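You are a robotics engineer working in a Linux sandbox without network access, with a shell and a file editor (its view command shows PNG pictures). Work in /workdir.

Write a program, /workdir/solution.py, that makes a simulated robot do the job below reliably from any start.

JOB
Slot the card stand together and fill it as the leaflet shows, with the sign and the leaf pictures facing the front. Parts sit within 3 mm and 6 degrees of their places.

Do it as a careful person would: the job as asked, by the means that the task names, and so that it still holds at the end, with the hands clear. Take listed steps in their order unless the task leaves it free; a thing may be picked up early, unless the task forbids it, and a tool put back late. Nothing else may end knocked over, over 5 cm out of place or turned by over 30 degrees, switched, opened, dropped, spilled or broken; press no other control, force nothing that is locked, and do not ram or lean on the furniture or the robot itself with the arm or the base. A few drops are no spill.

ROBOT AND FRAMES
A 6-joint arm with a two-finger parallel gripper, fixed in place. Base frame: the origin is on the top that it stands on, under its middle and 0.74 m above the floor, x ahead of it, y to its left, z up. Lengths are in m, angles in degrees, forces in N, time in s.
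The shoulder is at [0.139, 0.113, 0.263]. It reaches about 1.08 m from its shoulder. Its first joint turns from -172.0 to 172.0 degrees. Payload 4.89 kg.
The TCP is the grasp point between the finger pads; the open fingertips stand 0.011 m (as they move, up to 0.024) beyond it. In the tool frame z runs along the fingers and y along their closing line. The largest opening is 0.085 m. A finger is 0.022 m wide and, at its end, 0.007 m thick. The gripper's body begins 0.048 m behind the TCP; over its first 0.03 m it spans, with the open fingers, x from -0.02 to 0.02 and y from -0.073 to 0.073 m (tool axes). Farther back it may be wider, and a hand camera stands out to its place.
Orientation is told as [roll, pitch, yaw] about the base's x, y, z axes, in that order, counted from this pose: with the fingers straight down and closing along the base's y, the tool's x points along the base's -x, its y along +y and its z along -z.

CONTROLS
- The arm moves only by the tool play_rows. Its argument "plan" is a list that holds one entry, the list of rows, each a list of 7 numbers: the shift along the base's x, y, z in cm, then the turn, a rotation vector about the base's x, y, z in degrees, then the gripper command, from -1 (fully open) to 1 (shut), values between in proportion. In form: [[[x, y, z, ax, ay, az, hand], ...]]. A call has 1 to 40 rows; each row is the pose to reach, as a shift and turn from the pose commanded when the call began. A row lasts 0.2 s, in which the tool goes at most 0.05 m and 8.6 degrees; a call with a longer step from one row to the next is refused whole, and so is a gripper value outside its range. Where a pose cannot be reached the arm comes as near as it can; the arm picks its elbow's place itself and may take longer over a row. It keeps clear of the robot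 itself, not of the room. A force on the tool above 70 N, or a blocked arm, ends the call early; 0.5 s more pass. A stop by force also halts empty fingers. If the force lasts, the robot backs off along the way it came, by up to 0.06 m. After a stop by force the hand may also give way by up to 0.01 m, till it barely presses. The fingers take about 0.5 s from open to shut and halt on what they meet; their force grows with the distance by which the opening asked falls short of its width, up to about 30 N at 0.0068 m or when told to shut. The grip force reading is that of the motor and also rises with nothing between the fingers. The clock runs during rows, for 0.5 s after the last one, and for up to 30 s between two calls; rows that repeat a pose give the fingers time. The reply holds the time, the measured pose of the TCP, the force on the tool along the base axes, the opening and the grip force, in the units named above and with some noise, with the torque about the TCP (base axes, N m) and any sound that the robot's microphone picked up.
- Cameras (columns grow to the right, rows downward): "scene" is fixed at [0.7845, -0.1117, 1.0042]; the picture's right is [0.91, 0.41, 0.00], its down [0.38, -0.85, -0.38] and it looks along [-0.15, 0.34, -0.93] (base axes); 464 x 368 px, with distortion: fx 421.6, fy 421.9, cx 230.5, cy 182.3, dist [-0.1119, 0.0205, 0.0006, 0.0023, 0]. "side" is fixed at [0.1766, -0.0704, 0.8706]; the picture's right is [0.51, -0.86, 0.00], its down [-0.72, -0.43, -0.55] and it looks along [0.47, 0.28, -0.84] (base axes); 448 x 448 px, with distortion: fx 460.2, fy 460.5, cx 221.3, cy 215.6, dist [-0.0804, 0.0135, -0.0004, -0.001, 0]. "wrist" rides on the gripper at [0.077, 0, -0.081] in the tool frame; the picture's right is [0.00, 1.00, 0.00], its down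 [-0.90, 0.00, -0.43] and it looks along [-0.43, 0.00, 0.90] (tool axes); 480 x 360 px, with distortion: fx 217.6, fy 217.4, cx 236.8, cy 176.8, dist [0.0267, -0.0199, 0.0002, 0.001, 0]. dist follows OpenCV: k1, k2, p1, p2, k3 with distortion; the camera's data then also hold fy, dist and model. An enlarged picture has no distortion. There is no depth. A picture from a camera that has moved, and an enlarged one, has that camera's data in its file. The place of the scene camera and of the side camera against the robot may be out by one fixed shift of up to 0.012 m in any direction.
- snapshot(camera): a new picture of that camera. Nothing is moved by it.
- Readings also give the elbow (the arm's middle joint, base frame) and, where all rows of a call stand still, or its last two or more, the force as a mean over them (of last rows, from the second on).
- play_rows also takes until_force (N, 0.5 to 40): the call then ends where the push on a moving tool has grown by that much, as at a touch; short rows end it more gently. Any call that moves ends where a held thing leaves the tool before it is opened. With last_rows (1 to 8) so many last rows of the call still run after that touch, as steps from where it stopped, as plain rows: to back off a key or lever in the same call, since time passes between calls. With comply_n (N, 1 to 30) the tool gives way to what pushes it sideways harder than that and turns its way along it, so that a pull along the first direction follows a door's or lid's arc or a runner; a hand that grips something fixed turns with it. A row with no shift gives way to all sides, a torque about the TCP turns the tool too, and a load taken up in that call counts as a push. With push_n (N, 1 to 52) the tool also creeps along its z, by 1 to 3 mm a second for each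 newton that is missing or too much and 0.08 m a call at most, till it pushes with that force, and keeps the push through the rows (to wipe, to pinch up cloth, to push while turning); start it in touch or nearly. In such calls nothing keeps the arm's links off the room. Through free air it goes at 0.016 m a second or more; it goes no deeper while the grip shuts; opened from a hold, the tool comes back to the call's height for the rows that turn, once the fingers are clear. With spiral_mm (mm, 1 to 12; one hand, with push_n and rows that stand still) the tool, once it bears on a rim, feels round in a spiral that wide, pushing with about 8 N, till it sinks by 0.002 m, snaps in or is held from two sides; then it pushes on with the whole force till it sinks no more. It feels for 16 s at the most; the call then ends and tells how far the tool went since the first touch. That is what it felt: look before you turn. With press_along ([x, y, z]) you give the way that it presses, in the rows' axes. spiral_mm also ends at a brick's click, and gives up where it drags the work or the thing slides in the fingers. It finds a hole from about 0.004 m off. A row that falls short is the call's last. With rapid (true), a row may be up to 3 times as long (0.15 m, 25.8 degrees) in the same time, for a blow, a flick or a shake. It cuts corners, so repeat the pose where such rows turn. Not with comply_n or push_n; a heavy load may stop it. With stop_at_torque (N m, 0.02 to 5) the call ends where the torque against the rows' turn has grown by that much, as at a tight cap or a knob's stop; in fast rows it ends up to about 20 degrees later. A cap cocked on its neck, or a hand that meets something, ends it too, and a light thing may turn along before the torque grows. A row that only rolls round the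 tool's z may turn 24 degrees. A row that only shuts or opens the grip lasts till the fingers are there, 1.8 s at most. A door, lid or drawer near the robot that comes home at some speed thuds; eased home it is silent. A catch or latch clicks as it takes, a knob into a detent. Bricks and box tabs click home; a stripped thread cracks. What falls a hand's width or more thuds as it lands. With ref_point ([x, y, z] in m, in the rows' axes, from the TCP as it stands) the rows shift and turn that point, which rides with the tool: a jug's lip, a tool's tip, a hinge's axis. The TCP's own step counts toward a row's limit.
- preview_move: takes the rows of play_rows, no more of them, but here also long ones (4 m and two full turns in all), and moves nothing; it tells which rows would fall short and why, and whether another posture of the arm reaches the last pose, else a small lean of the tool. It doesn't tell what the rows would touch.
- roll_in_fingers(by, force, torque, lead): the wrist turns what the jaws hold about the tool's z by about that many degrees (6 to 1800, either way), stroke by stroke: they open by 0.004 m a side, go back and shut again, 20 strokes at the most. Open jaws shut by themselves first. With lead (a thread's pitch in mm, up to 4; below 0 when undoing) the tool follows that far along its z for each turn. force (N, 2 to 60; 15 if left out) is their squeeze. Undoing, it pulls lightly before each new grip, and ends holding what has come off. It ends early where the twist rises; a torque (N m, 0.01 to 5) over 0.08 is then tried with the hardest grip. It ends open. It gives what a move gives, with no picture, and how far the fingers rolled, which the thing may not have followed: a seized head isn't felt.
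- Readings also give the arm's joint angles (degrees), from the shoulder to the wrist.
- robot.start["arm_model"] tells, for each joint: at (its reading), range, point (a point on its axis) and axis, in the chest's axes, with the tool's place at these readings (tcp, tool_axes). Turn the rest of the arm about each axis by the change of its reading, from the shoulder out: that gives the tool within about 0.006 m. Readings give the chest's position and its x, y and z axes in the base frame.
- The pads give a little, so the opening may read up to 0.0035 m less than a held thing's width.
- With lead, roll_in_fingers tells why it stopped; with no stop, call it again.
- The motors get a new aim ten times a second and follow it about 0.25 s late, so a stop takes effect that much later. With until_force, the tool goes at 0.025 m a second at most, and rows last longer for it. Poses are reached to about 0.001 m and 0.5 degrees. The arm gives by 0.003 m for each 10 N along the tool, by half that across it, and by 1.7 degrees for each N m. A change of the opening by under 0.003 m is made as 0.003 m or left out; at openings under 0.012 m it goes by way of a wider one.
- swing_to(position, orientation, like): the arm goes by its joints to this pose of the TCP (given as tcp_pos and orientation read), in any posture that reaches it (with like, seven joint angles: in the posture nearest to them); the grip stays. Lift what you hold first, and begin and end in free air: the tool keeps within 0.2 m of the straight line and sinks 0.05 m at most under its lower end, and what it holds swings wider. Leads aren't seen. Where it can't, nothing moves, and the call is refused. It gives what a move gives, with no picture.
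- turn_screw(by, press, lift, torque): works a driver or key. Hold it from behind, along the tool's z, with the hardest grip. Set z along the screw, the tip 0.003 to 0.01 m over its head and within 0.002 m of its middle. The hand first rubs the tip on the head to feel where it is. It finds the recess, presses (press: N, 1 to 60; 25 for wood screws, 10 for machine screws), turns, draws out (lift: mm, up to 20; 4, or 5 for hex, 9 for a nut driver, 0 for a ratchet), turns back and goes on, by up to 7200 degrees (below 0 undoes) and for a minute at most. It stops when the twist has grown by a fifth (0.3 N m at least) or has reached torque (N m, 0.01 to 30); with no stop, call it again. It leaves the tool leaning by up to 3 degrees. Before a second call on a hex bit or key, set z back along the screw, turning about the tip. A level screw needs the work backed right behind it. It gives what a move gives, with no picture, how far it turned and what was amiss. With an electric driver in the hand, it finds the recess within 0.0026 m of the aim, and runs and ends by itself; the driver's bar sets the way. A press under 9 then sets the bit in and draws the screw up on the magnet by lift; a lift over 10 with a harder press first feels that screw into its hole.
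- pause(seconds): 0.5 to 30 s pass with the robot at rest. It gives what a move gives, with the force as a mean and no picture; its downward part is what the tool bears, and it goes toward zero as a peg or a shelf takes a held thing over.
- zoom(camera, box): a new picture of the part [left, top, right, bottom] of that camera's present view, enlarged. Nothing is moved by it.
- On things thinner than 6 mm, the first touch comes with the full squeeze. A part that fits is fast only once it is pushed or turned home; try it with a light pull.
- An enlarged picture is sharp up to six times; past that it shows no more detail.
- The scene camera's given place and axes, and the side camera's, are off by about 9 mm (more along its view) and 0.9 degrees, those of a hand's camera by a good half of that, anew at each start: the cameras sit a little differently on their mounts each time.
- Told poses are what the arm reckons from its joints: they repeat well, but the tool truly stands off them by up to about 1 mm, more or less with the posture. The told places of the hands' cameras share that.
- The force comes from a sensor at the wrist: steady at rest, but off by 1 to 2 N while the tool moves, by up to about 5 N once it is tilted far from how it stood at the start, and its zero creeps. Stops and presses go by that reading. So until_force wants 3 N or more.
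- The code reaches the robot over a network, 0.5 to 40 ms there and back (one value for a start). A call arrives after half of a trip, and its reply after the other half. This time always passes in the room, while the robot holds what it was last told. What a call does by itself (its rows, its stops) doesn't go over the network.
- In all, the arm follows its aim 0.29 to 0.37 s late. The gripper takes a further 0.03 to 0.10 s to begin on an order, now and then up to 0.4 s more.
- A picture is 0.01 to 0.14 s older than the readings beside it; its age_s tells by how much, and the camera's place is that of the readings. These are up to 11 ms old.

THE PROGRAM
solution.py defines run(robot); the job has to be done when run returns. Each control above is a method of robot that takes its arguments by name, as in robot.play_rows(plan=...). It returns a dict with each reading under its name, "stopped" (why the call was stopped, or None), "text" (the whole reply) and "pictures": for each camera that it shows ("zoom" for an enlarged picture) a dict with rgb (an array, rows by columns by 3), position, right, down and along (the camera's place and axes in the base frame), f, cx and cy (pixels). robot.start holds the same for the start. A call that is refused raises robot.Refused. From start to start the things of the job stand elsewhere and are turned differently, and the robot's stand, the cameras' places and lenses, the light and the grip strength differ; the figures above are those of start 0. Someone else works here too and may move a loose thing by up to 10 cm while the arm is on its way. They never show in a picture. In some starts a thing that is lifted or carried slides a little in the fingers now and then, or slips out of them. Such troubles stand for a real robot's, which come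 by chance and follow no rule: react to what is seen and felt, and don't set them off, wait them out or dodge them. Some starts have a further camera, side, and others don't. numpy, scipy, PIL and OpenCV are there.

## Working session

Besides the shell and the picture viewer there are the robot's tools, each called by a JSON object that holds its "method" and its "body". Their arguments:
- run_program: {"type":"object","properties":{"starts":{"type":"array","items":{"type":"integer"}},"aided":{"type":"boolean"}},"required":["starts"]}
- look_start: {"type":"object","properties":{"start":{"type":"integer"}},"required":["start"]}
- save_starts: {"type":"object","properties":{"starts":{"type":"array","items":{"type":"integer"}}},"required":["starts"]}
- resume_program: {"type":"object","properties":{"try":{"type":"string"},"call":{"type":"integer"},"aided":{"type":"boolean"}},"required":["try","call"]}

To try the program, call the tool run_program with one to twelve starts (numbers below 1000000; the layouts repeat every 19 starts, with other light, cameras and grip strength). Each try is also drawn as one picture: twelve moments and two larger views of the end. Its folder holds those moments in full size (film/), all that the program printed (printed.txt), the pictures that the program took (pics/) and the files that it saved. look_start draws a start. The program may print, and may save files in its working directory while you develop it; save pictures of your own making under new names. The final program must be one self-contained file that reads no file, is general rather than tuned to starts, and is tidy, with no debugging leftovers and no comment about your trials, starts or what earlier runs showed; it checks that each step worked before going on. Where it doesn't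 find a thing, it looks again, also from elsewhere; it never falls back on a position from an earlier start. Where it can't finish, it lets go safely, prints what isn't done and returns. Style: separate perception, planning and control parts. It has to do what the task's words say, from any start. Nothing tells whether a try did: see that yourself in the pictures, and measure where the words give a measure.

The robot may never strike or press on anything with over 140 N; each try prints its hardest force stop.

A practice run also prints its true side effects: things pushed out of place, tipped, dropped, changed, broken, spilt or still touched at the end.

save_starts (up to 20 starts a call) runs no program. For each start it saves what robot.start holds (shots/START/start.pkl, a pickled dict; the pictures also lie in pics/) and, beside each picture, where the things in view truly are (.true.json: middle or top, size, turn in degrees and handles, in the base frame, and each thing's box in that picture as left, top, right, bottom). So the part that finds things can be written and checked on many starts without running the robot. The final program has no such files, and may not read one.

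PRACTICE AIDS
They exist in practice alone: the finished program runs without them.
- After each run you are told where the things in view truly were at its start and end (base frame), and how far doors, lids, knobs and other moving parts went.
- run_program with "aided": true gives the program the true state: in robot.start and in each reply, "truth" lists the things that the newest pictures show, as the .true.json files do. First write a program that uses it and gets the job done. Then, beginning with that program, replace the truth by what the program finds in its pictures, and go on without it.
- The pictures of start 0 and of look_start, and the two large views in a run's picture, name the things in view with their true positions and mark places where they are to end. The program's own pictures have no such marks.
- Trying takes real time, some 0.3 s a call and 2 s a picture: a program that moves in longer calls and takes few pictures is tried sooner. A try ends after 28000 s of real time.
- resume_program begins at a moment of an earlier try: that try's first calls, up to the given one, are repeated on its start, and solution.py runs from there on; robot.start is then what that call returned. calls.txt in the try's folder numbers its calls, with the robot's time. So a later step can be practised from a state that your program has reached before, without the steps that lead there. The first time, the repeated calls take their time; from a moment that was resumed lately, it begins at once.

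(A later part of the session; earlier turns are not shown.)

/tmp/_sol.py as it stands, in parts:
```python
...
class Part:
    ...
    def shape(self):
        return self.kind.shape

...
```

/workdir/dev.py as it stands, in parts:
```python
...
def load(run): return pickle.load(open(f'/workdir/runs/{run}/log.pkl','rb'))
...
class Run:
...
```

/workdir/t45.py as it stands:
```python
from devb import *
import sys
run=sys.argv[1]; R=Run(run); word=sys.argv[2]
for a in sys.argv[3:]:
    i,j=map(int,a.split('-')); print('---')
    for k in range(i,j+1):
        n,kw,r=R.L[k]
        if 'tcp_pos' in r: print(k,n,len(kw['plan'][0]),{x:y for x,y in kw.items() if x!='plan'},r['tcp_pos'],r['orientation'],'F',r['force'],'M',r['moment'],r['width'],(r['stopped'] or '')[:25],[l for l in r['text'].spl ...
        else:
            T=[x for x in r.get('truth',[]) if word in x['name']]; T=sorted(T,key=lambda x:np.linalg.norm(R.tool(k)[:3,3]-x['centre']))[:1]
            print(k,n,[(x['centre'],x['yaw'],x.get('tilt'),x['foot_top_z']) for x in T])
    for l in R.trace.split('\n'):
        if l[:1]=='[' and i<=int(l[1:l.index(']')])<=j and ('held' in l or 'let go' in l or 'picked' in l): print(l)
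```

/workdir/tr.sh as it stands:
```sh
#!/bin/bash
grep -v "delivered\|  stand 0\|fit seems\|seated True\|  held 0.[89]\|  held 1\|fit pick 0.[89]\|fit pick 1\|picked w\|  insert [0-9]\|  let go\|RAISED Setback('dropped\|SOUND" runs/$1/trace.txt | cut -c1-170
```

{"method": "run_program", "body": {"starts": [38,39,40,41,42,43], "aided": true}}

```text
start 38: the program ran to its end; ended at 482 s after 252 calls; force stops 0; side effects: stand cards0 on the floor; picture: runs/022_start38/film.png
truly, at the start (base frame, m): stand base middle [0.66, 0.23, 0.024], turned 0.0 degrees; stepped side middle [0.525, 0.208, 0.075], turned 0.0 degrees; stepped side middle [0.47, 0.208, 0.075], turned 0.0 degrees; sign rail middle [0.365, 0.082, 0.039], turned 0.0 degrees; plain rail middle [0.365, 0.142, 0.039], turned 0.0 degrees; plain rail middle [0.365, 0.202, 0.039], turned 0.0 degrees; plain rail middle [0.365, 0.262, 0.039], turned 0.0 degrees; plain rail middle [0.365, 0.322, 0.039], turned 0.0 degrees; red card box middle [0.965, 0.137, 0.048], turned 0.0 degrees; yellow card box middle [0.825, 0.267, 0.048], turned 0.0 degrees; green card box middle [0.825, 0.137, 0.048], turned 0.0 degrees; purple card box middle [0.965, 0.267, 0.048], turned 0.0 degrees; red leaf blotter middle [0.137, 0.275, 0.024], turned 0.0 degrees; card stand leaflet middle [0.636, 0.524, 0.133], turned 8.0 degrees; green leaf blotter middle [0.137, 0.373, 0.024], turned 0.0 degrees; felt pad middle [0.137, 0.177, 0.024], turned 0.0 degrees
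truly, at the end (base frame, m): stand base middle [0.66, 0.23, 0.024], turned 0.0 degrees; stepped side middle [0.696, 0.238, 0.094], turned 0.0 degrees; stepped side middle [0.624, 0.238, 0.094], turned 0.0 degrees; sign rail middle [0.66, 0.185, 0.07], turned 0.0 degrees; plain rail middle [0.66, 0.237, 0.11], turned 0.0 degrees; plain rail middle [0.66, 0.211, 0.09], turned 0.0 degrees; plain rail middle [0.661, 0.263, 0.13], turned 0.0 degrees; plain rail middle [0.66, 0.288, 0.15], turned 0.0 degrees; red card box middle [1.297, 0.226, -0.732], turned 164.0 degrees; yellow card box middle [0.825, 0.267, 0.048], turned 0.0 degrees; green card box middle [0.825, 0.137, 0.048], turned 0.0 degrees; purple card box middle [0.965, 0.267, 0.048], turned 0.0 degrees; red leaf blotter middle [0.137, 0.275, 0.024], turned 0.0 degrees; card stand leaflet middle [0.636, 0.524, 0.133], turned 8.0 degrees; green leaf blotter middle [0.137, 0.373, 0.024], turned 0.0 degrees; felt pad middle [0.137, 0.177, 0.024], turned 0.0 degrees
truly, parts that move: light switch rocker turns from -7 (shut) to 7 (open) degrees: 7 at the start, 7 to 7 on the way, 7 at the end
Setback: dropped
Stopped, because the red card box wasn't found. Not in place: red card box, yellow card box, green card box, purple card box.
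cpu 71 calls 253

start 39: the program ran to its end; ended at 840 s after 438 calls; force stops 0; side effects: none; picture: runs/022_start39/film.png
truly, at the start (base frame, m): stand base middle [0.76, 0.23, 0.024], turned 0.0 degrees; stepped side middle [0.625, 0.208, 0.075], turned 0.0 degrees; stepped side middle [0.57, 0.208, 0.075], turned 0.0 degrees; sign rail middle [0.465, 0.082, 0.039], turned 0.0 degrees; plain rail middle [0.465, 0.142, 0.039], turned 0.0 degrees; plain rail middle [0.465, 0.202, 0.039], turned 0.0 degrees; plain rail middle [0.465, 0.262, 0.039], turned 0.0 degrees; plain rail middle [0.465, 0.322, 0.039], turned 0.0 degrees; red card box middle [1.065, 0.137, 0.048], turned 0.0 degrees; yellow card box middle [0.925, 0.267, 0.048], turned 0.0 degrees; green card box middle [0.925, 0.137, 0.048], turned 0.0 degrees; purple card box middle [1.065, 0.267, 0.048], turned 0.0 degrees; green leaf blotter middle [0.237, 0.373, 0.024], turned 0.0 degrees; red leaf blotter middle [0.237, 0.275, 0.024], turned 0.0 degrees
truly, at the end (base frame, m): stand base middle [0.761, 0.23, 0.024], turned 0.0 degrees; stepped side middle [0.797, 0.237, 0.094], turned 0.0 degrees; stepped side middle [0.725, 0.237, 0.094], turned 0.0 degrees; sign rail middle [0.761, 0.183, 0.07], turned 0.0 degrees; plain rail middle [0.761, 0.209, 0.09], turned 0.0 degrees; plain rail middle [0.761, 0.235, 0.11], turned 0.0 degrees; plain rail middle [0.761, 0.261, 0.13], turned 0.0 degrees; plain rail middle [0.761, 0.288, 0.15], turned -1.0 degrees; red card box middle [0.761, 0.196, 0.119], turned -1.0 degrees; yellow card box middle [0.761, 0.221, 0.139], turned 0.0 degrees; green card box middle [0.761, 0.248, 0.159], turned 0.0 degrees; purple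 card box middle [0.761, 0.275, 0.179], turned 0.0 degrees; green leaf blotter middle [0.237, 0.373, 0.024], turned 0.0 degrees; red leaf blotter middle [0.237, 0.275, 0.024], turned 0.0 degrees
Setback: dropped
Setback: the right stepped side didn't stay as it was set down
Setback: dropped
Setback: dropped
Setback: dropped
cpu 141 calls 439

start 40: the program ran to its end; ended at 711 s after 387 calls; force stops 0; side effects: none; picture: runs/022_start40/film.png
truly, at the start (base frame, m): stand base middle [0.76, 0.23, 0.024], turned 0.0 degrees; stepped side middle [0.625, 0.208, 0.075], turned 0.0 degrees; stepped side middle [0.57, 0.208, 0.075], turned 0.0 degrees; sign rail middle [0.465, 0.082, 0.039], turned 0.0 degrees; plain rail middle [0.465, 0.142, 0.039], turned 0.0 degrees; plain rail middle [0.465, 0.202, 0.039], turned 0.0 degrees; plain rail middle [0.465, 0.262, 0.039], turned 0.0 degrees; plain rail middle [0.465, 0.322, 0.039], turned 0.0 degrees; red card box middle [1.065, 0.137, 0.048], turned 0.0 degrees; yellow card box middle [0.925, 0.267, 0.048], turned 0.0 degrees; green card box middle [0.925, 0.137, 0.048], turned 0.0 degrees; purple card box middle [1.065, 0.267, 0.048], turned 0.0 degrees; grey project board middle [0.76, 0.207, 0.014], turned 0.0 degrees; card stand leaflet middle [0.691, 0.49, 0.133], turned 2.0 degrees
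truly, at the end (base frame, m): stand base middle [0.76, 0.23, 0.024], turned 0.0 degrees; stepped side middle [0.796, 0.237, 0.094], turned 0.0 degrees; stepped side middle [0.724, 0.237, 0.094], turned 0.0 degrees; sign rail middle [0.76, 0.183, 0.07], turned 0.0 degrees; plain rail middle [0.76, 0.209, 0.09], turned 0.0 degrees; plain rail middle [0.76, 0.235, 0.11], turned 0.0 degrees; plain rail middle [0.76, 0.261, 0.13], turned 0.0 degrees; plain rail middle [0.761, 0.288, 0.15], turned -1.0 degrees; red card box middle [0.76, 0.196, 0.119], turned -1.0 degrees; yellow card box middle [0.76, 0.222, 0.139], turned -1.0 degrees; green card box middle [0.76, 0.249, 0.159], turned 0.0 degrees; purple card box middle [0.761, 0.274, 0.179], turned 0.0 degrees; grey project board middle [0.76, 0.207, 0.014], turned 0.0 degrees; card stand leaflet middle [0.691, 0.49, 0.133], turned 2.0 degrees
Setback: dropped
Setback: dropped
Setback: dropped
Setback: the fingers missed the green card box
Setback: dropped
cpu 106 calls 388

start 41: the program ran to its end; ended at 1374 s after 633 calls; force stops 0; side effects: stand cards3 was dropped, not set down; stand cards2 was dropped, not set down; picture: runs/022_start41/film.png
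truly, at the start (base frame, m): stand base middle [0.76, 0.23, 0.024], turned 0.0 degrees; stepped side middle [0.625, 0.208, 0.075], turned 0.0 degrees; stepped side middle [0.57, 0.208, 0.075], turned 0.0 degrees; sign rail middle [0.465, 0.082, 0.039], turned 0.0 degrees; plain rail middle [0.465, 0.142, 0.039], turned 0.0 degrees; plain rail middle [0.465, 0.202, 0.039], turned 0.0 degrees; plain rail middle [0.465, 0.262, 0.039], turned 0.0 degrees; plain rail middle [0.465, 0.322, 0.039], turned 0.0 degrees; red card box middle [1.065, 0.137, 0.048], turned 0.0 degrees; yellow card box middle [0.925, 0.267, 0.048], turned 0.0 degrees; green card box middle [0.925, 0.137, 0.048], turned 0.0 degrees; purple card box middle [1.065, 0.267, 0.048], turned 0.0 degrees; green leaf blotter middle [0.237, 0.373, 0.024], turned 0.0 degrees; red leaf blotter middle [0.237, 0.275, 0.024], turned 0.0 degrees; felt pad middle [0.237, 0.177, 0.024], turned 0.0 degrees; wing nut middle [0.108, 0.18, 0.019], turned 90.0 degrees
truly, at the end (base frame, m): stand base middle [0.761, 0.23, 0.024], turned 0.0 degrees; stepped side middle [0.797, 0.237, 0.094], turned 0.0 degrees; stepped side middle [0.725, 0.237, 0.094], turned 0.0 degrees; sign rail middle [0.761, 0.184, 0.07], turned 0.0 degrees; plain rail middle [0.76, 0.21, 0.09], turned 0.0 degrees; plain rail middle [0.761, 0.263, 0.13], turned 0.0 degrees; plain rail middle [0.76, 0.236, 0.11], turned 0.0 degrees; plain rail middle [0.761, 0.288, 0.15], turned 180.0 degrees; red card box middle [0.761, 0.198, 0.119], turned 0.0 degrees; yellow card box middle [0.76, 0.223, 0.139], turned 0.0 degrees; green card box middle [0.76, 0.249, 0.159], turned -1.0 degrees; purple card box middle [0.76, 0.275, 0.179], turned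 0.0 degrees; green leaf blotter middle [0.237, 0.373, 0.024], turned 0.0 degrees; red leaf blotter middle [0.237, 0.275, 0.024], turned 0.0 degrees; felt pad middle [0.237, 0.177, 0.024], turned 0.0 degrees; wing nut middle [0.108, 0.18, 0.019], turned 90.0 degrees
Setback: dropped
Setback: stopped in row 5: the held thing left the tool; the commanded pose is now the measured one
Setback: dropped
Setback: stopped in row 4: the held thing left the tool; the commanded pose is now the measured one
Setback: dropped
Setback: dropped
Setback: stopped in row 4: the held thing left the tool; the commanded pose is now the measured one
Setback: stopped in row 9: the held thing left the tool; the commanded pose is now the measured one
cpu 244 calls 634

start 42: the program ran to its end; ended at 552 s after 269 calls; force stops 0; side effects: none; picture: runs/022_start42/film.png
truly, at the start (base frame, m): stand base middle [0.71, 0.23, 0.024], turned 0.0 degrees; stepped side middle [0.575, 0.208, 0.075], turned 0.0 degrees; stepped side middle [0.52, 0.208, 0.075], turned 0.0 degrees; sign rail middle [0.415, 0.082, 0.039], turned 0.0 degrees; plain rail middle [0.415, 0.142, 0.039], turned 0.0 degrees; plain rail middle [0.415, 0.202, 0.039], turned 0.0 degrees; plain rail middle [0.415, 0.262, 0.039], turned 0.0 degrees; plain rail middle [0.415, 0.322, 0.039], turned 0.0 degrees; red card box middle [1.015, 0.137, 0.048], turned 0.0 degrees; yellow card box middle [0.875, 0.267, 0.048], turned 0.0 degrees; green card box middle [0.875, 0.137, 0.048], turned 0.0 degrees; purple card box middle [1.015, 0.267, 0.048], turned 0.0 degrees; grey project board middle [0.71, 0.207, 0.014], turned 0.0 degrees
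truly, at the end (base frame, m): stand base middle [0.708, 0.229, 0.024], turned 1.0 degrees; stepped side middle [0.744, 0.238, 0.094], turned 1.0 degrees; stepped side middle [0.672, 0.237, 0.094], turned 1.0 degrees; sign rail middle [0.709, 0.185, 0.07], turned 1.0 degrees; plain rail middle [0.708, 0.237, 0.11], turned 1.0 degrees; plain rail middle [0.708, 0.21, 0.09], turned 1.0 degrees; plain rail middle [0.708, 0.263, 0.13], turned 1.0 degrees; plain rail middle [0.49, 0.378, 0.012], turned 11.0 degrees; red card box middle [1.015, 0.137, 0.048], turned 0.0 degrees; yellow card box middle [0.875, 0.267, 0.048], turned 0.0 degrees; green card box middle [0.875, 0.137, 0.048], turned 0.0 degrees; purple card box middle [1.015, 0.267, 0.048], turned 0.0 degrees; grey project board middle [0.71, 0.207, 0.014], turned 0.0 degrees
Setback: dropped
Setback: dropped
Setback: dropped
Stopped, because the hand can't get at the plain rail 4. Not in place: plain rail 4, red card box, yellow card box, green card box, purple card box.
cpu 117 calls 270

start 43: the program ran to its end; ended at 638 s after 357 calls; force stops 0; side effects: none; picture: runs/022_start43/film.png
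truly, at the start (base frame, m): stand base middle [0.63, -0.322, 0.024], turned -45.0 degrees; stepped side middle [0.518, -0.243, 0.075], turned -45.0 degrees; stepped side middle [0.479, -0.204, 0.075], turned -45.0 degrees; sign rail middle [0.316, -0.22, 0.039], turned -45.0 degrees; plain rail middle [0.358, -0.177, 0.039], turned -45.0 degrees; plain rail middle [0.4, -0.135, 0.039], turned -45.0 degrees; plain rail middle [0.443, -0.092, 0.039], turned -45.0 degrees; plain rail middle [0.485, -0.049, 0.039], turned -45.0 degrees; red card box middle [0.78, -0.603, 0.048], turned -45.0 degrees; yellow card box middle [0.773, -0.412, 0.048], turned -45.0 degrees; green card box middle [0.681, -0.505, 0.048], turned -45.0 degrees; purple card box middle [0.872, -0.511, 0.048], turned -45.0 degrees
truly, at the end (base frame, m): stand base middle [0.629, -0.323, 0.024], turned -45.0 degrees; stepped side middle [0.66, -0.343, 0.094], turned -45.0 degrees; stepped side middle [0.609, -0.292, 0.094], turned -45.0 degrees; sign rail middle [0.597, -0.355, 0.07], turned -44.0 degrees; plain rail middle [0.615, -0.337, 0.09], turned -44.0 degrees; plain rail middle [0.652, -0.3, 0.13], turned -45.0 degrees; plain rail middle [0.634, -0.318, 0.11], turned -44.0 degrees; plain rail middle [0.67, -0.281, 0.15], turned -45.0 degrees; red card box middle [0.606, -0.346, 0.119], turned -45.0 degrees; yellow card box middle [0.625, -0.33, 0.139], turned -44.0 degrees; green card box middle [0.643, -0.31, 0.159], turned -45.0 degrees; purple card box middle [0.661, -0.29, 0.179], turned -44.0 degrees
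Setback: dropped
Setback: dropped
Setback: dropped
Setback: dropped
cpu 90 calls 358
```

```bash
cd /workdir && ./tr.sh 022_start41 | tail -48; echo; ./tr.sh 022_start42 | tail -14; echo; ./tr.sh 022_start39 | head -24; ./tr.sh 022_start38 | grep -A3 DROP;  ./tr.sh 022_start40 | grep -B8 -A8 "missed" | head -30
```

```text
[255] == plain rail 2 [-21.   0.  66.] 23
[276] == plain rail 3 [ 0.  0. 64.] 0
[284] DROP plain rail 3 18 19 [761.7 262.1 259.8]
[294]    find_fallen plain rail 3 0.85/414/15 c=[761.44 263.36 141.55] up=[ 0.   -0.31  0.95] yaw=-0 7s
[300]    refit_fallen plain rail 3 0.98/455/23 c=[761.1  263.55 141.56] up=[ 0.01 -0.31  0.95] yaw=-0 2s
[300] == plain rail 3 [ 0.  0. 64.] 0
[320] == plain rail 4 [ 0.  0. 64.] 0
[338] == red card box [-9.  0. 86.] 23
[359] == yellow card box [33.  0. 85.] 8
[367]    STOP stopped in row 4: the held thing left the tool; the commanded pose is now the measured one [0.9571, 0.2663, 0.1954] [0.2, 0.5, -0.7] 0.0
[367] install RAISED Setback('stopped in row 4: the held thing left the tool; the commanded pose is now the measured one')
[375]    find_fallen yellow card box 0.99/363/24 c=[926.15 267.62  48.2 ] up=[0.   0.01 1.  ] yaw=-0 3s
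[383]    refit_fallen yellow card box 1.00/412/25 c=[925.72 267.59  48.49] up=[0. 0. 1.] yaw=-0 2s
[383] == yellow card box [33.  0. 85.] 8
[404] == green card box [ 0.  0. 84.] 0
[412] DROP green card box 8 15 [884.2 164.5 299.2]
[422]    find_fallen green card box 0.82/268/10 c=[893.31 166.68  63.27] up=[-0.31  0.05  0.95] yaw=-1 12s
[430]    refit_fallen green card box 1.00/502/24 c=[892.39 164.76  63.26] up=[-0.31  0.01  0.95] yaw=-1 5s
[430] == green card box [-6.  0. 86.] 14
[451] == purple card box [-24.   0.  86.] 30
[459] DROP purple card box 11 19 [914.5 270.5 319.3]
[469]    find_fallen purple card box 0.95/293/20 c=[914.41 207.69  24.11] up=[-0.    0.98  0.19] yaw=157 7s
[477]    refit_fallen purple card box 1.00/472/21 c=[914.09 207.68  24.66] up=[0.   0.98 0.19] yaw=157 2s
[477]   SHOVE ('[ 884.75  155.23   50.13   99.79 -149.81   -0.  ]', array([26.97, 64.59,  0.  ]))
[477]   SHOVE ('[ 884.75  155.23   50.13   99.79 -149.81   -0.  ]', array([26.97, 64.59,  0.  ]))
[487]    find_fallen purple card box 0.92/310/20 c=[916.76 212.48  24.54] up=[0.   0.98 0.2 ] yaw=158 6s
[495]    refit_fallen purple card box 0.99/490/22 c=[916.32 212.22  25.17] up=[0.   0.98 0.2 ] yaw=159 3s
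[495]   MOVE ('purple card box', 'edges', 78, 'slants', 19, 75, 'area', 126, 'c=[-220.23 -118.22   54.26] up=[-1.  0.  0.] yaw=-180') 5s
[495] == purple card box [ 8. 14. 39.] 90
[520]    refit_fallen purple card box 1.00/332/25 c=[541.02 112.83  63.46] up=[ 1. -0.  0.] yaw=-103 2s
[520]   MOVE ('purple card box', 'faces', 15, 'slants', 45, 45, 'area', 292, 'c=[-220.23 -118.22   39.26] up=[0. 0. 1.] yaw=90') 3s
[520] == purple card box [28. -0. 85.] 45
[528]    STOP stopped in row 4: the held thing left the tool; the commanded pose is now the measured one [0.5859, 0.1125, 0.2213] [-0.4, -0.8, 0.4] 0.0
[528] install RAISED Setback('stopped in row 4: the held thing left the tool; the commanded pose is now the measured one')
[536]    find_fallen purple card box 0.86/285/15 c=[564.22 111.89  48.61] up=[0.   0.01 1.  ] yaw=174 6s
[544]    refit_fallen purple card box 0.98/369/23 c=[564.32 112.44  48.45] up=[ 0. -0.  1.] yaw=175 1s
[544]   MOVE ('purple card box', 'faces', 15, 'slants', 0, 0, 'area', 351, 'c=[189.57 -27.35  39.26] up=[0. 0. 1.] yaw=150') 2s
[544] == purple card box [11.  0. 84.] 0
[564]    refit_fallen purple card box 0.99/418/24 c=[949.76 201.94  48.65] up=[-0. -0.  1.] yaw=150 1s
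[564] == purple card box [12.  0. 84.] 0
[572]    STOP stopped in row 9: the held thing left the tool; the commanded pose is now the measured one [0.9054, 0.2218, 0.2856] [0.0, 0.5, 0.0] 0.0
[572] install RAISED Setback('stopped in row 9: the held thing left the tool; the commanded pose is now the measured one')
[580]    find_fallen purple card box 0.92/291/18 c=[878.08 208.78  35.92] up=[ 0.19 -0.96  0.22] yaw=128 7s
[588]    refit_fallen purple card box 0.99/361/20 c=[878.04 208.93  36.31] up=[ 0.18 -0.96  0.23] yaw=128 3s
[588]   MOVE ('purple card box', 'edges', 79, 'slants', 26, 75, 'area', 56, 'c=[-220.23 -118.22   54.26] up=[-1.  0.  0.] yaw=0') 8s
[588] == purple card box [-29.  -4.  40.] 76
[613]    refit_fallen purple card box 0.99/393/21 c=[539.85 113.62  64.12] up=[-1.    0.02  0.  ] yaw=83 1s
[613] == purple card box [-9.  0. 86.] 23

[196] == plain rail 3 [ 0.  0. 64.] 0
[216] == plain rail 4 [ 0.  0. 64.] 0
[224] DROP plain rail 4 7 19 [439.2 317.9 258.1]
[234]    find_fallen plain rail 4 0.80/401/12 c=[441.09 355.62  18.  ] up=[ 0.04 -0.95 -0.32] yaw=-6 8s
[240]    refit_fallen plain rail 4 0.90/545/20 c=[441.37 355.72  17.6 ] up=[ 0.03 -0.95 -0.31] yaw=-6 2s
[240]   SHOVE ('[ 352.29  340.81   38.04 -116.46  116.35   20.54]', array([70.  ,  0.07,  0.  ]))
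[240]   SHOVE ('[ 352.29  340.81   38.04 -116.46  116.35   20.54]', array([70.  ,  0.07,  0.  ]))
[250]    find_fallen plain rail 4 None  7s
[256]    find_fallen plain rail 4 None  5s
[262]    find_fallen plain rail 4 0.79/328/11 c=[489.2  377.66  14.56] up=[-0.04 -1.   -0.04] yaw=11 7s
[268]    refit_fallen plain rail 4 0.86/447/17 c=[489.6  377.45  12.32] up=[-0.01 -1.    0.01] yaw=11 2s
[268]   MOVE None 12s
[268]   SHOVE None
[268] install RAISED Impasse("the hand can't get at the plain rail 4")

[13] calibrate [ 81.3   5.  -80.8] [759.58 230.43   8.62   0.     0.    -0.08] 1.00/924/17
[37] == right stepped side [10.  0. 82.] 0
[45] DROP right stepped side 7 14 [666.7 224.9 258.1]
[55]    find_fallen right stepped side 0.78/473/10 c=[688.98 216.01  49.78] up=[-0.    0.82  0.57] yaw=90 12s
[61]    refit_fallen right stepped side 0.85/655/16 c=[688.06 216.28  48.57] up=[-0.    0.82  0.57] yaw=90 3s
[61]   SHOVE ('[756.72 295.45 102.11 166.35  68.76   0.  ]', array([-49.57, -49.43,   0.  ]))
[61]   SHOVE ('[756.72 295.45 102.11 166.35  68.76   0.  ]', array([-49.57, -49.43,   0.  ]))
[71]    find_fallen right stepped side 0.82/577/13 c=[688.47 200.92  48.62] up=[0.   0.82 0.57] yaw=90 10s
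[77]    refit_fallen right stepped side 0.84/668/16 c=[688.15 201.1   48.36] up=[0.   0.82 0.57] yaw=90 3s
[77]   MOVE ('right stepped side', 'edges', 37, 'slants', 25, 30, 'area', 97, 'c=[-134.77  -23.23   66.18] up=[0. 0. 1.] yaw=90') 2s
[77] == right stepped side [ 47.  10. 115.] 30
[105]    refit_fallen right stepped side None  1s
[105] install RAISED Setback("the right stepped side didn't stay as it was set down")
[111]    find_fallen right stepped side 0.89/407/16 c=[597.84 207.43  82.77] up=[-0.01 -0.43  0.9 ] yaw=90 13s
[117]    refit_fallen right stepped side 0.92/694/20 c=[597.88 207.9   82.21] up=[-0.01 -0.43  0.9 ] yaw=90 3s
[117]   MOVE ('right stepped side', 'faces', 6, 'slants', 29, 15, 'area', 225, 'c=[-134.77  -23.23   66.18] up=[0. 0. 1.] yaw=90') 2s
[117] == right stepped side [-48.   0.  60.] 15
[138]    refit_fallen right stepped side 0.92/663/20 c=[624.57 207.41  74.91] up=[ 0. -0.  1.] yaw=90 3s
[138] == right stepped side [10.  0. 82.] 0
[159] == left stepped side [10.  0. 82.] 0
[161]     fit pick 0.76/97/11 
[167] DROP left stepped side 13 15 [703.4 244.2 277.1]
[177]    find_fallen left stepped side 0.91/381/20 c=[704.36 235.44 104.53] up=[-0.  0.  1.] yaw=90 11s
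[183]    refit_fallen left stepped side 0.90/711/20 c=[704.32 236.06 104.67] up=[-0. -0.  1.] yaw=90 2s
[187] DROP red card box 6 18 [907.5 144.2 253.5]
[197]    find_fallen red card box None  2s
[203]    find_fallen red card box None  3s
[209]    find_fallen red card box None  2s
[232] == red card box [-9.  0. 86.] 23
[253] == yellow card box [33.  0. 85.] 8
[274] == green card box [ 0.  0. 84.] 0
[282] DROP green card box 14 15 [760.6 248.6 300.1]
[292]    find_fallen green card box 0.76/195/7 c=[755.64 247.09 175.59] up=[ 0.01 -0.01  1.  ] yaw=-2 9s
[300]    refit_fallen green card box 0.66/227/6 c=[755.08 247.07 179.38] up=[0.02 0.02 1.  ] yaw=-1 2s
[300] == green card box [ 0.  0. 84.] 0
[302]     fit pick 0.70/76/9 
[306] pick RAISED Setback('the fingers missed the green card box')
[306] install RAISED Setback('the fingers missed the green card box')
[314]    find_fallen green card box 0.74/119/8 c=[756.41 247.75 171.44] up=[0.01 0.04 1.  ] yaw=-1 10s
[322]    refit_fallen green card box 0.66/212/7 c=[756.11 248.02 176.3 ] up=[0.02 0.02 1.  ] yaw=-0 1s
[322] == green card box [ 0.  0. 84.] 0
[343] == purple card box [-24.   0.  86.] 30
[351] DROP purple card box 2 19 [1040.7  266.1  167.2]
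[361]    find_fallen purple card box 0.92/331/18 c=[1063.96  265.6    47.63] up=[-0.    0.01  1.  ] yaw=0 5s
[367]    refit_fallen purple card box 1.00/327/25 c=[1062.99  266.     48.27] up=[0.   0.01 1.  ] yaw=0 1s
[367] == purple card box [-24.   0.  86.] 30
```

```bash
cd /workdir && cat > t48.py <<'E'
import json,glob,numpy as np
for d in sorted(glob.glob('shots/*'),key=lambda s:int(s.split('/')[-1])):
    T={}
    for f in glob.glob(d+'/**/*.true.json',recursive=True):
        J=json.load(open(f)); J=J if isinstance(J,list) else J.get('things',J)
        for x in J: T[x['name']+str(x['centre'])]=x
    b=[x for x in T.values() if x['name']=='stand base'][0]
    a=np.radians(b['yaw']); R=np.array([[np.cos(a),np.sin(a)],[-np.sin(a),np.cos(a)]]); out=[]
    for m in T.values():
        if any(w in m['name'] for w in ('rail','side','card box','stand base','board')): continue
        c=R@(np.array(m['centre'])-b['centre'])[:2]; q=np.radians(m['yaw'])-a
        P=np.array([[x,y] for x in(-.5,.5) for y in(-.5,.5)])*m['size'][:2]@np.array([[np.cos(q),np.sin(q)],[-np.sin(q),np.cos(q)]])+c
        if P[:,1].min()<.33 and abs(P[:,0]).min()<.5 and 'leaflet' in m['name']: out.append((m['name'][:10],(P.min(0)*1000).round(),(P.max(0)*1000).round(),m['size'][2]))
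    print(d,out)
E
python t48.py
```

```text
shots/0 []
shots/1 []
shots/2 []
shots/3 []
shots/4 []
shots/5 [('card stand', array([-332.,  170.]), array([110., 420.]), 0.265)]
shots/6 []
shots/7 []
shots/8 []
shots/9 []
shots/10 []
shots/11 [('card stand', array([-287.,  167.]), array([160., 430.]), 0.265)]
shots/12 [('card stand', array([-211.,  188.]), array([213., 388.]), 0.265)]
shots/13 []
shots/14 []
shots/15 []
shots/16 []
shots/17 []
shots/18 []
```

```bash
cd /workdir && awk -F'[][]' '($2>=430 && $2<=451)||$2>=613' runs/022_start41/trace.txt | cut -c1-170; python t45.py 022_start41 "green card" 440-451 | cut -c1-200;  python t45.py 022_start41 "purple card" 620-633 | cut -c1-200; grep -l "dropped, not set" runs/*/printed.txt runs/*/*.txt 2>/dev/null | head
```

```text
[430]    refit_fallen green card box 1.00/502/24 c=[892.39 164.76  63.26] up=[-0.31  0.01  0.95] yaw=-1 5s
[430] == green card box [-6.  0. 86.] 14
[432]     fit pick 1.00/104/25 
[437]   picked w 0.0148 [-0.   -0.36 -0.24 -0.27 -0.14 -0.13]
[439]   stand 0 0.91/451/18 [-0.1  -0.22  0.51 -0.04 -0.09 -0.04]
[442]   held 1.00/81/25 2 [ 0.07  0.14  0.16  0.01 -0.01 -0.05]
[443]   stand 0 0.92/480/18 [ 0.06 -0.32 -0.35 -0.04 -0.1   0.02]
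[448]   insert 5 [ 0.37  0.23  0.17  0.   -0.21 -0.37] [-0.7, 0.2, 0.8]
[448]   let go 0.0148 c=[761.42 249.17 159.3 ] up=[0. 0. 1.] yaw=-1 [-0.7, 0.2, 0.8]
[451]     fit seems_seated 1.00/104/23 [-0.24 -0.03  0.22 -0.12 -0.12 -0.47]
[451]     fit seems_seated 0.90/99/16 [-1.27  0.07 -2.35 -0.12 -0.3  -0.36]
[451]     fit seems_seated 0.68/78/8 [-0.7   0.23 -1.67 -0.28  0.01 -0.08]
[451]   seated True 1
[451] == purple card box [-24.   0.  86.] 30
[613]    refit_fallen purple card box 0.99/393/21 c=[539.85 113.62  64.12] up=[-1.    0.02  0.  ] yaw=83 1s
[613] == purple card box [-9.  0. 86.] 23
[615]     fit pick 1.00/104/21 
[620]   picked w 0.0148 [ 1.24 -0.37 -0.24  0.05  0.05 -0.96]
[623]   held 0.90/77/18 2 [ 26.06   0.23   6.42   0.12 -12.72  -0.17]
[624]   stand 0 0.88/363/17 [-0.06  0.15  0.39 -0.1   0.01  0.  ]
[629]   insert 5 [ 1.84  0.11 -0.94 -0.19 -0.52  0.15] [-0.3, 0.5, 1.3]
[629]   let go 0.0148 c=[762.74 275.33 178.58] up=[ 0.01 -0.    1.  ] yaw=-0 [-0.3, 0.5, 1.3]
[632]     fit seems_seated 1.00/104/22 [-0.34  0.17 -0.23  0.17 -0.13  0.25]
[632]     fit seems_seated 0.91/98/13 [-1.76 -0.12 -1.59  0.1  -0.38 -0.11]
[632]     fit seems_seated 0.70/77/9 [-3.55  0.65 -1.29  0.94  0.1   0.09]
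[632]   seated True 1
---
440 play_rows 2 {} [0.7547, 0.2492, 0.2811] [-0.2, -14.6, -0.1] F [-0.1, 0.1, -0.3] M [-0.06, 0.02, 0.0] 0.0148  []
441 zoom [([0.761, 0.249, 0.235], 0.0, 0, [0.195, 0.274])]
442 zoom [([0.761, 0.249, 0.235], 0.0, 0, [0.195, 0.274])]
443 zoom [([0.761, 0.249, 0.235], 0.0, 0, [0.195, 0.274])]
444 play_rows 6 {'until_force': 8} [0.7553, 0.2491, 0.2573] [0.2, -14.0, -0.2] F [-0.2, 0.3, -0.4] M [-0.08, -0.03, -0.01] 0.0148  []
445 play_rows 2 {'until_force': 8} [0.7552, 0.249, 0.2531] [0.2, -14.1, -0.2] F [0.3, 0.1, -0.2] M [-0.05, 0.06, 0.0] 0.0148  []
446 play_rows 2 {'until_force': 8} [0.7552, 0.2485, 0.2489] [-0.2, -14.6, -0.1] F [0.6, 0.1, -0.6] M [-0.04, 0.09, -0.01] 0.0148  []
447 play_rows 2 {'until_force': 8} [0.7552, 0.2485, 0.2487] [-0.3, -14.1, -0.1] F [0.4, 0.2, -0.3] M [-0.07, 0.07, -0.01] 0.0148  []
448 play_rows 21 {'until_force': 10} [0.7552, 0.2491, 0.2057] [0.0, -14.4, -0.6] F [-0.7, 0.2, 0.8] M [-0.04, -0.07, -0.01] 0.0148 stopped in row 18: the fo []
449 play_rows 3 {} [0.7552, 0.2491, 0.2057] [0.0, -13.9, -0.5] F [-0.1, 0.4, -0.1] M [-0.09, -0.01, -0.02] 0.0248  []
450 play_rows 3 {} [0.7476, 0.249, 0.2646] [0.0, -13.9, -0.5] F [0.0, 0.2, -0.5] M [-0.05, -0.02, -0.03] 0.0248  []
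451 zoom [([0.76, 0.249, 0.159], -1.0, 0, [0.12, 0.198])]
[442]   held 1.00/81/25 2 [ 0.07  0.14  0.16  0.01 -0.01 -0.05]
[448]   let go 0.0148 c=[761.42 249.17 159.3 ] up=[0. 0. 1.] yaw=-1 [-0.7, 0.2, 0.8]
---
620 play_rows 7 {} [0.5864, 0.1129, 0.0966] [1.2, 66.8, 0.9] F [-0.9, -1.5, -1.2] M [0.08, 0.09, -0.26] 0.0148  []
621 play_rows 25 {} [0.7523, 0.2749, 0.3194] [-0.2, -23.3, -0.2] F [0.0, 1.3, -1.2] M [-0.22, -0.02, -0.08] 0.0148  []
622 zoom [([0.778, 0.275, 0.278], 0.0, 12, [0.228, 0.327])]
623 zoom [([0.778, 0.275, 0.278], 0.0, 12, [0.228, 0.327])]
624 zoom [([0.778, 0.275, 0.278], 0.0, 12, [0.228, 0.327])]
625 play_rows 10 {'until_force': 8} [0.7443, 0.275, 0.2784] [0.2, -10.4, -0.4] F [-0.1, 0.3, -0.8] M [-0.08, 0.0, -0.02] 0.0148  []
626 play_rows 2 {'until_force': 8} [0.7444, 0.2749, 0.2741] [-0.4, -10.5, 0.2] F [0.0, 0.2, -0.6] M [-0.05, 0.03, -0.01] 0.0148  []
627 play_rows 2 {'until_force': 8} [0.7444, 0.2747, 0.2704] [0.2, -10.4, -0.4] F [-0.1, 0.7, -0.1] M [-0.13, 0.03, -0.02] 0.0148  []
628 play_rows 2 {'until_force': 8} [0.7449, 0.2748, 0.2689] [-0.3, -10.1, 0.1] F [0.3, 1.0, -0.9] M [-0.18, 0.06, -0.02] 0.0148  []
629 play_rows 21 {'until_force': 10} [0.7456, 0.2754, 0.2254] [-0.3, -10.9, 0.1] F [-0.3, 0.5, 1.3] M [-0.1, -0.07, -0.02] 0.0148 stopped in row 19: the fo []
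630 play_rows 3 {} [0.7446, 0.2753, 0.2246] [-0.3, -10.4, 0.1] F [0.1, 0.5, 0.3] M [-0.09, 0.04, -0.01] 0.0248  []
631 play_rows 4 {} [0.7391, 0.2755, 0.2842] [-0.3, -10.4, 0.1] F [0.0, 1.0, -0.9] M [-0.17, 0.0, -0.04] 0.0248  []
632 zoom [([0.76, 0.275, 0.179], 0.0, 0, [0.14, 0.218])]
633 play_rows 19 {} [0.3582, 0.3287, 0.3334] [0.1, 0.2, -0.2] F [0.6, 0.0, -0.1] M [-0.02, 0.1, -0.01] 0.0248  []
[620]   picked w 0.0148 [ 1.24 -0.37 -0.24  0.05  0.05 -0.96]
[623]   held 0.90/77/18 2 [ 26.06   0.23   6.42   0.12 -12.72  -0.17]
[629]   let go 0.0148 c=[762.74 275.33 178.58] up=[ 0.01 -0.    1.  ] yaw=-0 [-0.3, 0.5, 1.3]
```

```bash
cd /workdir && ls runs/022_start41; grep -n "DROP\|STOP\|SOUND" runs/022_start41/trace.txt | cut -c1-190; python - <<'E'
from devb import *
R=Run('022_start41')
for k,(n,kw,r) in enumerate(R.L):
    t=r.get('text','')
    if 'thud' in t or 'sound' in t: print(k,[l for l in t.split('\n') if 'thud' in l or 'sound' in l])
E
```

```text
cal.npy
calls.txt
dump.pkl
film
film.png
log.pkl
pics
printed.txt
solution.py
trace.txt
34:[66] DROP left stepped side 2 15 [570.1 217.5 169.9]
78:[151]    STOP stopped in row 5: the held thing left the tool; the commanded pose is now the measured one [0.4648, 0.2622, 0.2131] [-0.6, -0.1, -0.2] 0.0
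121:[284] DROP plain rail 3 18 19 [761.7 262.1 259.8]
164:[367]    STOP stopped in row 4: the held thing left the tool; the commanded pose is now the measured one [0.9571, 0.2663, 0.1954] [0.2, 0.5, -0.7] 0.0
184:[412] DROP green card box 8 15 [884.2 164.5 299.2]
185:[413]    SOUND heard thud
205:[459] DROP purple card box 11 19 [914.5 270.5 319.3]
206:[460]    SOUND heard thud
226:[528]    STOP stopped in row 4: the held thing left the tool; the commanded pose is now the measured one [0.5859, 0.1125, 0.2213] [-0.4, -0.8, 0.4] 0.0
241:[572]    STOP stopped in row 9: the held thing left the tool; the commanded pose is now the measured one [0.9054, 0.2218, 0.2856] [0.0, 0.5, 0.0] 0.0
242:[572]    SOUND heard thud
413 ['heard: thud']
460 ['heard: thud']
572 ['heard: thud']
```

```bash
cd /workdir && for r in 017_start3[4-7] 022_start*; do :; done; for d in runs/017_* runs/022_*; do echo "$d: $(grep -B1 'SOUND' $d/trace.txt | grep -v '^--' | cut -c1-60 | tr '\n' '|' | sed 's/  */ /g')"; done | cut -c1-600
```

```text
runs/017_start29: [87] DROP sign rail 5 19 [465. 76.2 233.3]|[88] SOUND heard thud|
runs/017_start33: [69] DROP left stepped side 15 15 [723.7 233. 277.7]|[70] SOUND heard thud|
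runs/017_start34: [66] DROP left stepped side 11 15 [670.2 220.3 276.1]|[67] SOUND heard thud|[111] DROP sign rail 13 19 [638.3 126.5 258.9]|[112] SOUND heard thud|[225] DROP plain rail 3 5 19 [469.1 251.9 232.2]|[226] SOUND heard thud|
runs/017_start35: [87] DROP sign rail 7 19 [489.3 90.2 259.2]|[88] SOUND heard thud|[113] STOP stopped in row 6: the held thing left the tool|[113] SOUND heard thud|[217] DROP plain rail 4 13 19 [638.2 302. 260.6]|[218] SOUND heard thud|[259] DROP red card box 11 18 [903.2 167.5 302.1]|[260] SOUND heard thud|
runs/017_start36: [45] DROP right stepped side 8 14 [689.8 227.9 257.7]|[46] SOUND heard thud|
runs/017_start37: [45] DROP right stepped side 9 14 [709.5 232.6 259.1]|[46] SOUND heard thud|[238] DROP left stepped side 9 15 [627.2 228.7 276.7]|[239] SOUND heard thud|[529] DROP yellow card box 8 16 [767.8 105.1 298.4]|[530] SOUND heard thud|
runs/022_start38: [187] DROP red card box 6 18 [907.5 144.2 253.5]|[188] SOUND heard thud, thud|
runs/022_start39: [45] DROP right stepped side 7 14 [666.7 224.9 258.1]|[46] SOUND heard thud|[167] DROP left stepped side 13 15 [703.4 244.2 277.1]|[168] SOUND heard thud|
runs/022_start40: [66] DROP left stepped side 8 15 [607.9 224.9 277.4]|[67] SOUND heard thud|[198] DROP plain rail 4 10 19 [563.1 309.5 260. ]|[199] SOUND heard thud|[282] DROP green card box 14 15 [760.6 248.6 300.1]|[283] SOUND heard thud|
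runs/022_start41: [412] DROP green card box 8 15 [884.2 164.5 299.2]|[413] SOUND heard thud|[459] DROP purple card box 11 19 [914.5 270.5 319.3]|[460] SOUND heard thud|[572] STOP stopped in row 9: the held thing left the tool|[572] SOUND heard thud|
runs/022_start42: [51] DROP right stepped side 6 14 [597. 220.4 258.2]|[52] SOUND heard thud|[159] DROP plain rail 2 17 19 [682.9 226.8 257.9]|[160] SOUND heard thud|[224] DROP plain rail 4 7 19 [439.2 317.9 258.1]|[225] SOUND heard thud|
runs/022_start43: [45] DROP right stepped side 7 14 [ 560.2 -261.1 257.9]|[46] SOUND heard thud|[111] STOP stopped in row 16: the held thing left the too|[111] SOUND heard thud|[178] DROP plain rail 2 10 19 [ 506. -167.9 257.7]|[179] SOUND heard thud|[242] DROP plain rail 4 9 19 [ 530.9 -106.9 258.7]|[243] SOUND heard thud|
```

```bash
cd /workdir && printf 'def run(robot):\n    robot.pause(seconds=1)\n' > solution.py
```

```text
(no output)
```

{"method": "resume_program", "body": {"try": "022_start41", "call": 420}}

```text
start 41: the program ran to its end; ended at 856 s after 1 calls; force stops 0; side effects: none; picture: runs/023_start41/film.png
truly, at the start (base frame, m): stand base middle [0.76, 0.23, 0.024], turned 0.0 degrees; stepped side middle [0.625, 0.208, 0.075], turned 0.0 degrees; stepped side middle [0.57, 0.208, 0.075], turned 0.0 degrees; sign rail middle [0.465, 0.082, 0.039], turned 0.0 degrees; plain rail middle [0.465, 0.142, 0.039], turned 0.0 degrees; plain rail middle [0.465, 0.202, 0.039], turned 0.0 degrees; plain rail middle [0.465, 0.262, 0.039], turned 0.0 degrees; plain rail middle [0.465, 0.322, 0.039], turned 0.0 degrees; red card box middle [1.065, 0.137, 0.048], turned 0.0 degrees; yellow card box middle [0.925, 0.267, 0.048], turned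 0.0 degrees; green card box middle [0.925, 0.137, 0.048], turned 0.0 degrees; purple card box middle [1.065, 0.267, 0.048], turned 0.0 degrees; green leaf blotter middle [0.237, 0.373, 0.024], turned 0.0 degrees; red leaf blotter middle [0.237, 0.275, 0.024], turned 0.0 degrees; felt pad middle [0.237, 0.177, 0.024], turned 0.0 degrees; wing nut middle [0.108, 0.18, 0.019], turned 90.0 degrees
truly, at the end (base frame, m): stand base middle [0.761, 0.23, 0.024], turned 0.0 degrees; stepped side middle [0.797, 0.237, 0.094], turned 0.0 degrees; stepped side middle [0.725, 0.237, 0.094], turned 0.0 degrees; sign rail middle [0.761, 0.184, 0.07], turned 0.0 degrees; plain rail middle [0.76, 0.21, 0.09], turned 0.0 degrees; plain rail middle [0.761, 0.262, 0.13], turned 0.0 degrees; plain rail middle [0.76, 0.236, 0.11], turned 0.0 degrees; plain rail middle [0.761, 0.288, 0.15], turned 180.0 degrees; red card box middle [0.76, 0.198, 0.119], turned -1.0 degrees; yellow card box middle [0.76, 0.223, 0.139], turned 0.0 degrees; green card box middle [0.892, 0.165, 0.063], turned -1.0 degrees; purple card box middle [1.065, 0.267, 0.048], turned 0.0 degrees; grey project board middle [0.76, 0.208, 0.014], turned 0.0 degrees; card stand leaflet middle [0.803, 0.511, 0.133], turned -1.0 degrees
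```

{"method": "resume_program", "body": {"try": "022_start41", "call": 452}}

```text
start 41: the program ran to its end; ended at 929 s after 1 calls; force stops 0; side effects: none; picture: runs/024_start41/film.png
truly, at the start (base frame, m): stand base middle [0.76, 0.23, 0.024], turned 0.0 degrees; stepped side middle [0.625, 0.208, 0.075], turned 0.0 degrees; stepped side middle [0.57, 0.208, 0.075], turned 0.0 degrees; sign rail middle [0.465, 0.082, 0.039], turned 0.0 degrees; plain rail middle [0.465, 0.142, 0.039], turned 0.0 degrees; plain rail middle [0.465, 0.202, 0.039], turned 0.0 degrees; plain rail middle [0.465, 0.262, 0.039], turned 0.0 degrees; plain rail middle [0.465, 0.322, 0.039], turned 0.0 degrees; red card box middle [1.065, 0.137, 0.048], turned 0.0 degrees; yellow card box middle [0.925, 0.267, 0.048], turned 0.0 degrees; green card box middle [0.925, 0.137, 0.048], turned 0.0 degrees; purple card box middle [1.065, 0.267, 0.048], turned 0.0 degrees; green leaf blotter middle [0.237, 0.373, 0.024], turned 0.0 degrees; red leaf blotter middle [0.237, 0.275, 0.024], turned 0.0 degrees; felt pad middle [0.237, 0.177, 0.024], turned 0.0 degrees; wing nut middle [0.108, 0.18, 0.019], turned 90.0 degrees
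truly, at the end (base frame, m): stand base middle [0.761, 0.23, 0.024], turned 0.0 degrees; stepped side middle [0.797, 0.237, 0.094], turned 0.0 degrees; stepped side middle [0.725, 0.237, 0.094], turned 0.0 degrees; sign rail middle [0.761, 0.184, 0.07], turned 0.0 degrees; plain rail middle [0.76, 0.21, 0.09], turned 0.0 degrees; plain rail middle [0.761, 0.262, 0.13], turned 0.0 degrees; plain rail middle [0.76, 0.236, 0.11], turned 0.0 degrees; plain rail middle [0.761, 0.288, 0.15], turned 180.0 degrees; red card box middle [0.76, 0.198, 0.119], turned -1.0 degrees; yellow card box middle [0.76, 0.223, 0.139], turned 0.0 degrees; green card box middle [0.76, 0.249, 0.159], turned -1.0 degrees; purple card box middle [1.065, 0.267, 0.048], turned 0.0 degrees; grey project board middle [0.76, 0.208, 0.014], turned 0.0 degrees; card stand leaflet middle [0.803, 0.511, 0.133], turned -1.0 degrees
```

{"method": "resume_program", "body": {"try": "022_start41", "call": 612}}

```text
start 41: the program ran to its end; ended at 1331 s after 1 calls; force stops 0; side effects: none; picture: runs/025_start41/film.png
truly, at the start (base frame, m): stand base middle [0.76, 0.23, 0.024], turned 0.0 degrees; stepped side middle [0.625, 0.208, 0.075], turned 0.0 degrees; stepped side middle [0.57, 0.208, 0.075], turned 0.0 degrees; sign rail middle [0.465, 0.082, 0.039], turned 0.0 degrees; plain rail middle [0.465, 0.142, 0.039], turned 0.0 degrees; plain rail middle [0.465, 0.202, 0.039], turned 0.0 degrees; plain rail middle [0.465, 0.262, 0.039], turned 0.0 degrees; plain rail middle [0.465, 0.322, 0.039], turned 0.0 degrees; red card box middle [1.065, 0.137, 0.048], turned 0.0 degrees; yellow card box middle [0.925, 0.267, 0.048], turned 0.0 degrees; green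 card box middle [0.925, 0.137, 0.048], turned 0.0 degrees; purple card box middle [1.065, 0.267, 0.048], turned 0.0 degrees; green leaf blotter middle [0.237, 0.373, 0.024], turned 0.0 degrees; red leaf blotter middle [0.237, 0.275, 0.024], turned 0.0 degrees; felt pad middle [0.237, 0.177, 0.024], turned 0.0 degrees; wing nut middle [0.108, 0.18, 0.019], turned 90.0 degrees
truly, at the end (base frame, m): stand base middle [0.761, 0.23, 0.024], turned 0.0 degrees; stepped side middle [0.797, 0.237, 0.094], turned 0.0 degrees; stepped side middle [0.724, 0.238, 0.094], turned 0.0 degrees; sign rail middle [0.76, 0.184, 0.07], turned -1.0 degrees; plain rail middle [0.76, 0.21, 0.09], turned -1.0 degrees; plain rail middle [0.761, 0.262, 0.13], turned -1.0 degrees; plain rail middle [0.761, 0.236, 0.11], turned -1.0 degrees; plain rail middle [0.761, 0.288, 0.15], turned 180.0 degrees; red card box middle [0.761, 0.198, 0.119], turned -1.0 degrees; yellow card box middle [0.761, 0.223, 0.139], turned 0.0 degrees; green card box middle [0.761, 0.249, 0.159], turned -1.0 degrees; purple card box middle [0.528, 0.108, 0.024], turned 115.0 degrees; grey project board middle [0.76, 0.208, 0.014], turned 0.0 degrees; felt pad middle [0.237, 0.177, 0.024], turned 0.0 degrees
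```

{"method": "resume_program", "body": {"try": "022_start41", "call": 630}}

```text
start 41: the program ran to its end; ended at 1367 s after 1 calls; force stops 0; side effects: none; picture: runs/026_start41/film.png
truly, at the start (base frame, m): stand base middle [0.76, 0.23, 0.024], turned 0.0 degrees; stepped side middle [0.625, 0.208, 0.075], turned 0.0 degrees; stepped side middle [0.57, 0.208, 0.075], turned 0.0 degrees; sign rail middle [0.465, 0.082, 0.039], turned 0.0 degrees; plain rail middle [0.465, 0.142, 0.039], turned 0.0 degrees; plain rail middle [0.465, 0.202, 0.039], turned 0.0 degrees; plain rail middle [0.465, 0.262, 0.039], turned 0.0 degrees; plain rail middle [0.465, 0.322, 0.039], turned 0.0 degrees; red card box middle [1.065, 0.137, 0.048], turned 0.0 degrees; yellow card box middle [0.925, 0.267, 0.048], turned 0.0 degrees; green card box middle [0.925, 0.137, 0.048], turned 0.0 degrees; purple card box middle [1.065, 0.267, 0.048], turned 0.0 degrees; green leaf blotter middle [0.237, 0.373, 0.024], turned 0.0 degrees; red leaf blotter middle [0.237, 0.275, 0.024], turned 0.0 degrees; felt pad middle [0.237, 0.177, 0.024], turned 0.0 degrees; wing nut middle [0.108, 0.18, 0.019], turned 90.0 degrees
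truly, at the end (base frame, m): stand base middle [0.761, 0.23, 0.024], turned 0.0 degrees; stepped side middle [0.797, 0.237, 0.094], turned 0.0 degrees; stepped side middle [0.724, 0.238, 0.094], turned 0.0 degrees; sign rail middle [0.76, 0.184, 0.07], turned -1.0 degrees; plain rail middle [0.76, 0.21, 0.09], turned -1.0 degrees; plain rail middle [0.761, 0.262, 0.13], turned -1.0 degrees; plain rail middle [0.761, 0.236, 0.11], turned -1.0 degrees; plain rail middle [0.761, 0.288, 0.15], turned 180.0 degrees; red card box middle [0.761, 0.198, 0.119], turned -1.0 degrees; yellow card box middle [0.761, 0.223, 0.139], turned 0.0 degrees; green card box middle [0.761, 0.249, 0.159], turned -1.0 degrees; purple card box middle [0.528, 0.108, 0.024], turned 115.0 degrees; grey project board middle [0.76, 0.208, 0.014], turned 0.0 degrees; card stand leaflet middle [0.803, 0.511, 0.133], turned -1.0 degrees
```

```bash
cd /workdir && ls runs/022_start42/film | head -20; python - <<'E'
import cv2,glob
f=sorted(glob.glob('runs/022_start42/film/*'))
a=cv2.imread(f[-1]); b=cv2.imread(f[-2]); print(a.shape,b.shape)
im=cv2.imread('runs/022_start42/film.png'); print(im.shape)
h=im.shape[0]; cv2.imwrite('pics/o.png',im[int(h*0.55):])
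E
```

```text
00_0s.png
01_23s.png
02_60s.png
03_94s.png
04_113s.png
05_156s.png
06_192s.png
07_244s.png
08_291s.png
09_369s.png
10_438s.png
11_552s.png
(400, 640, 3) (400, 640, 3)
(1000, 1280, 3)
```

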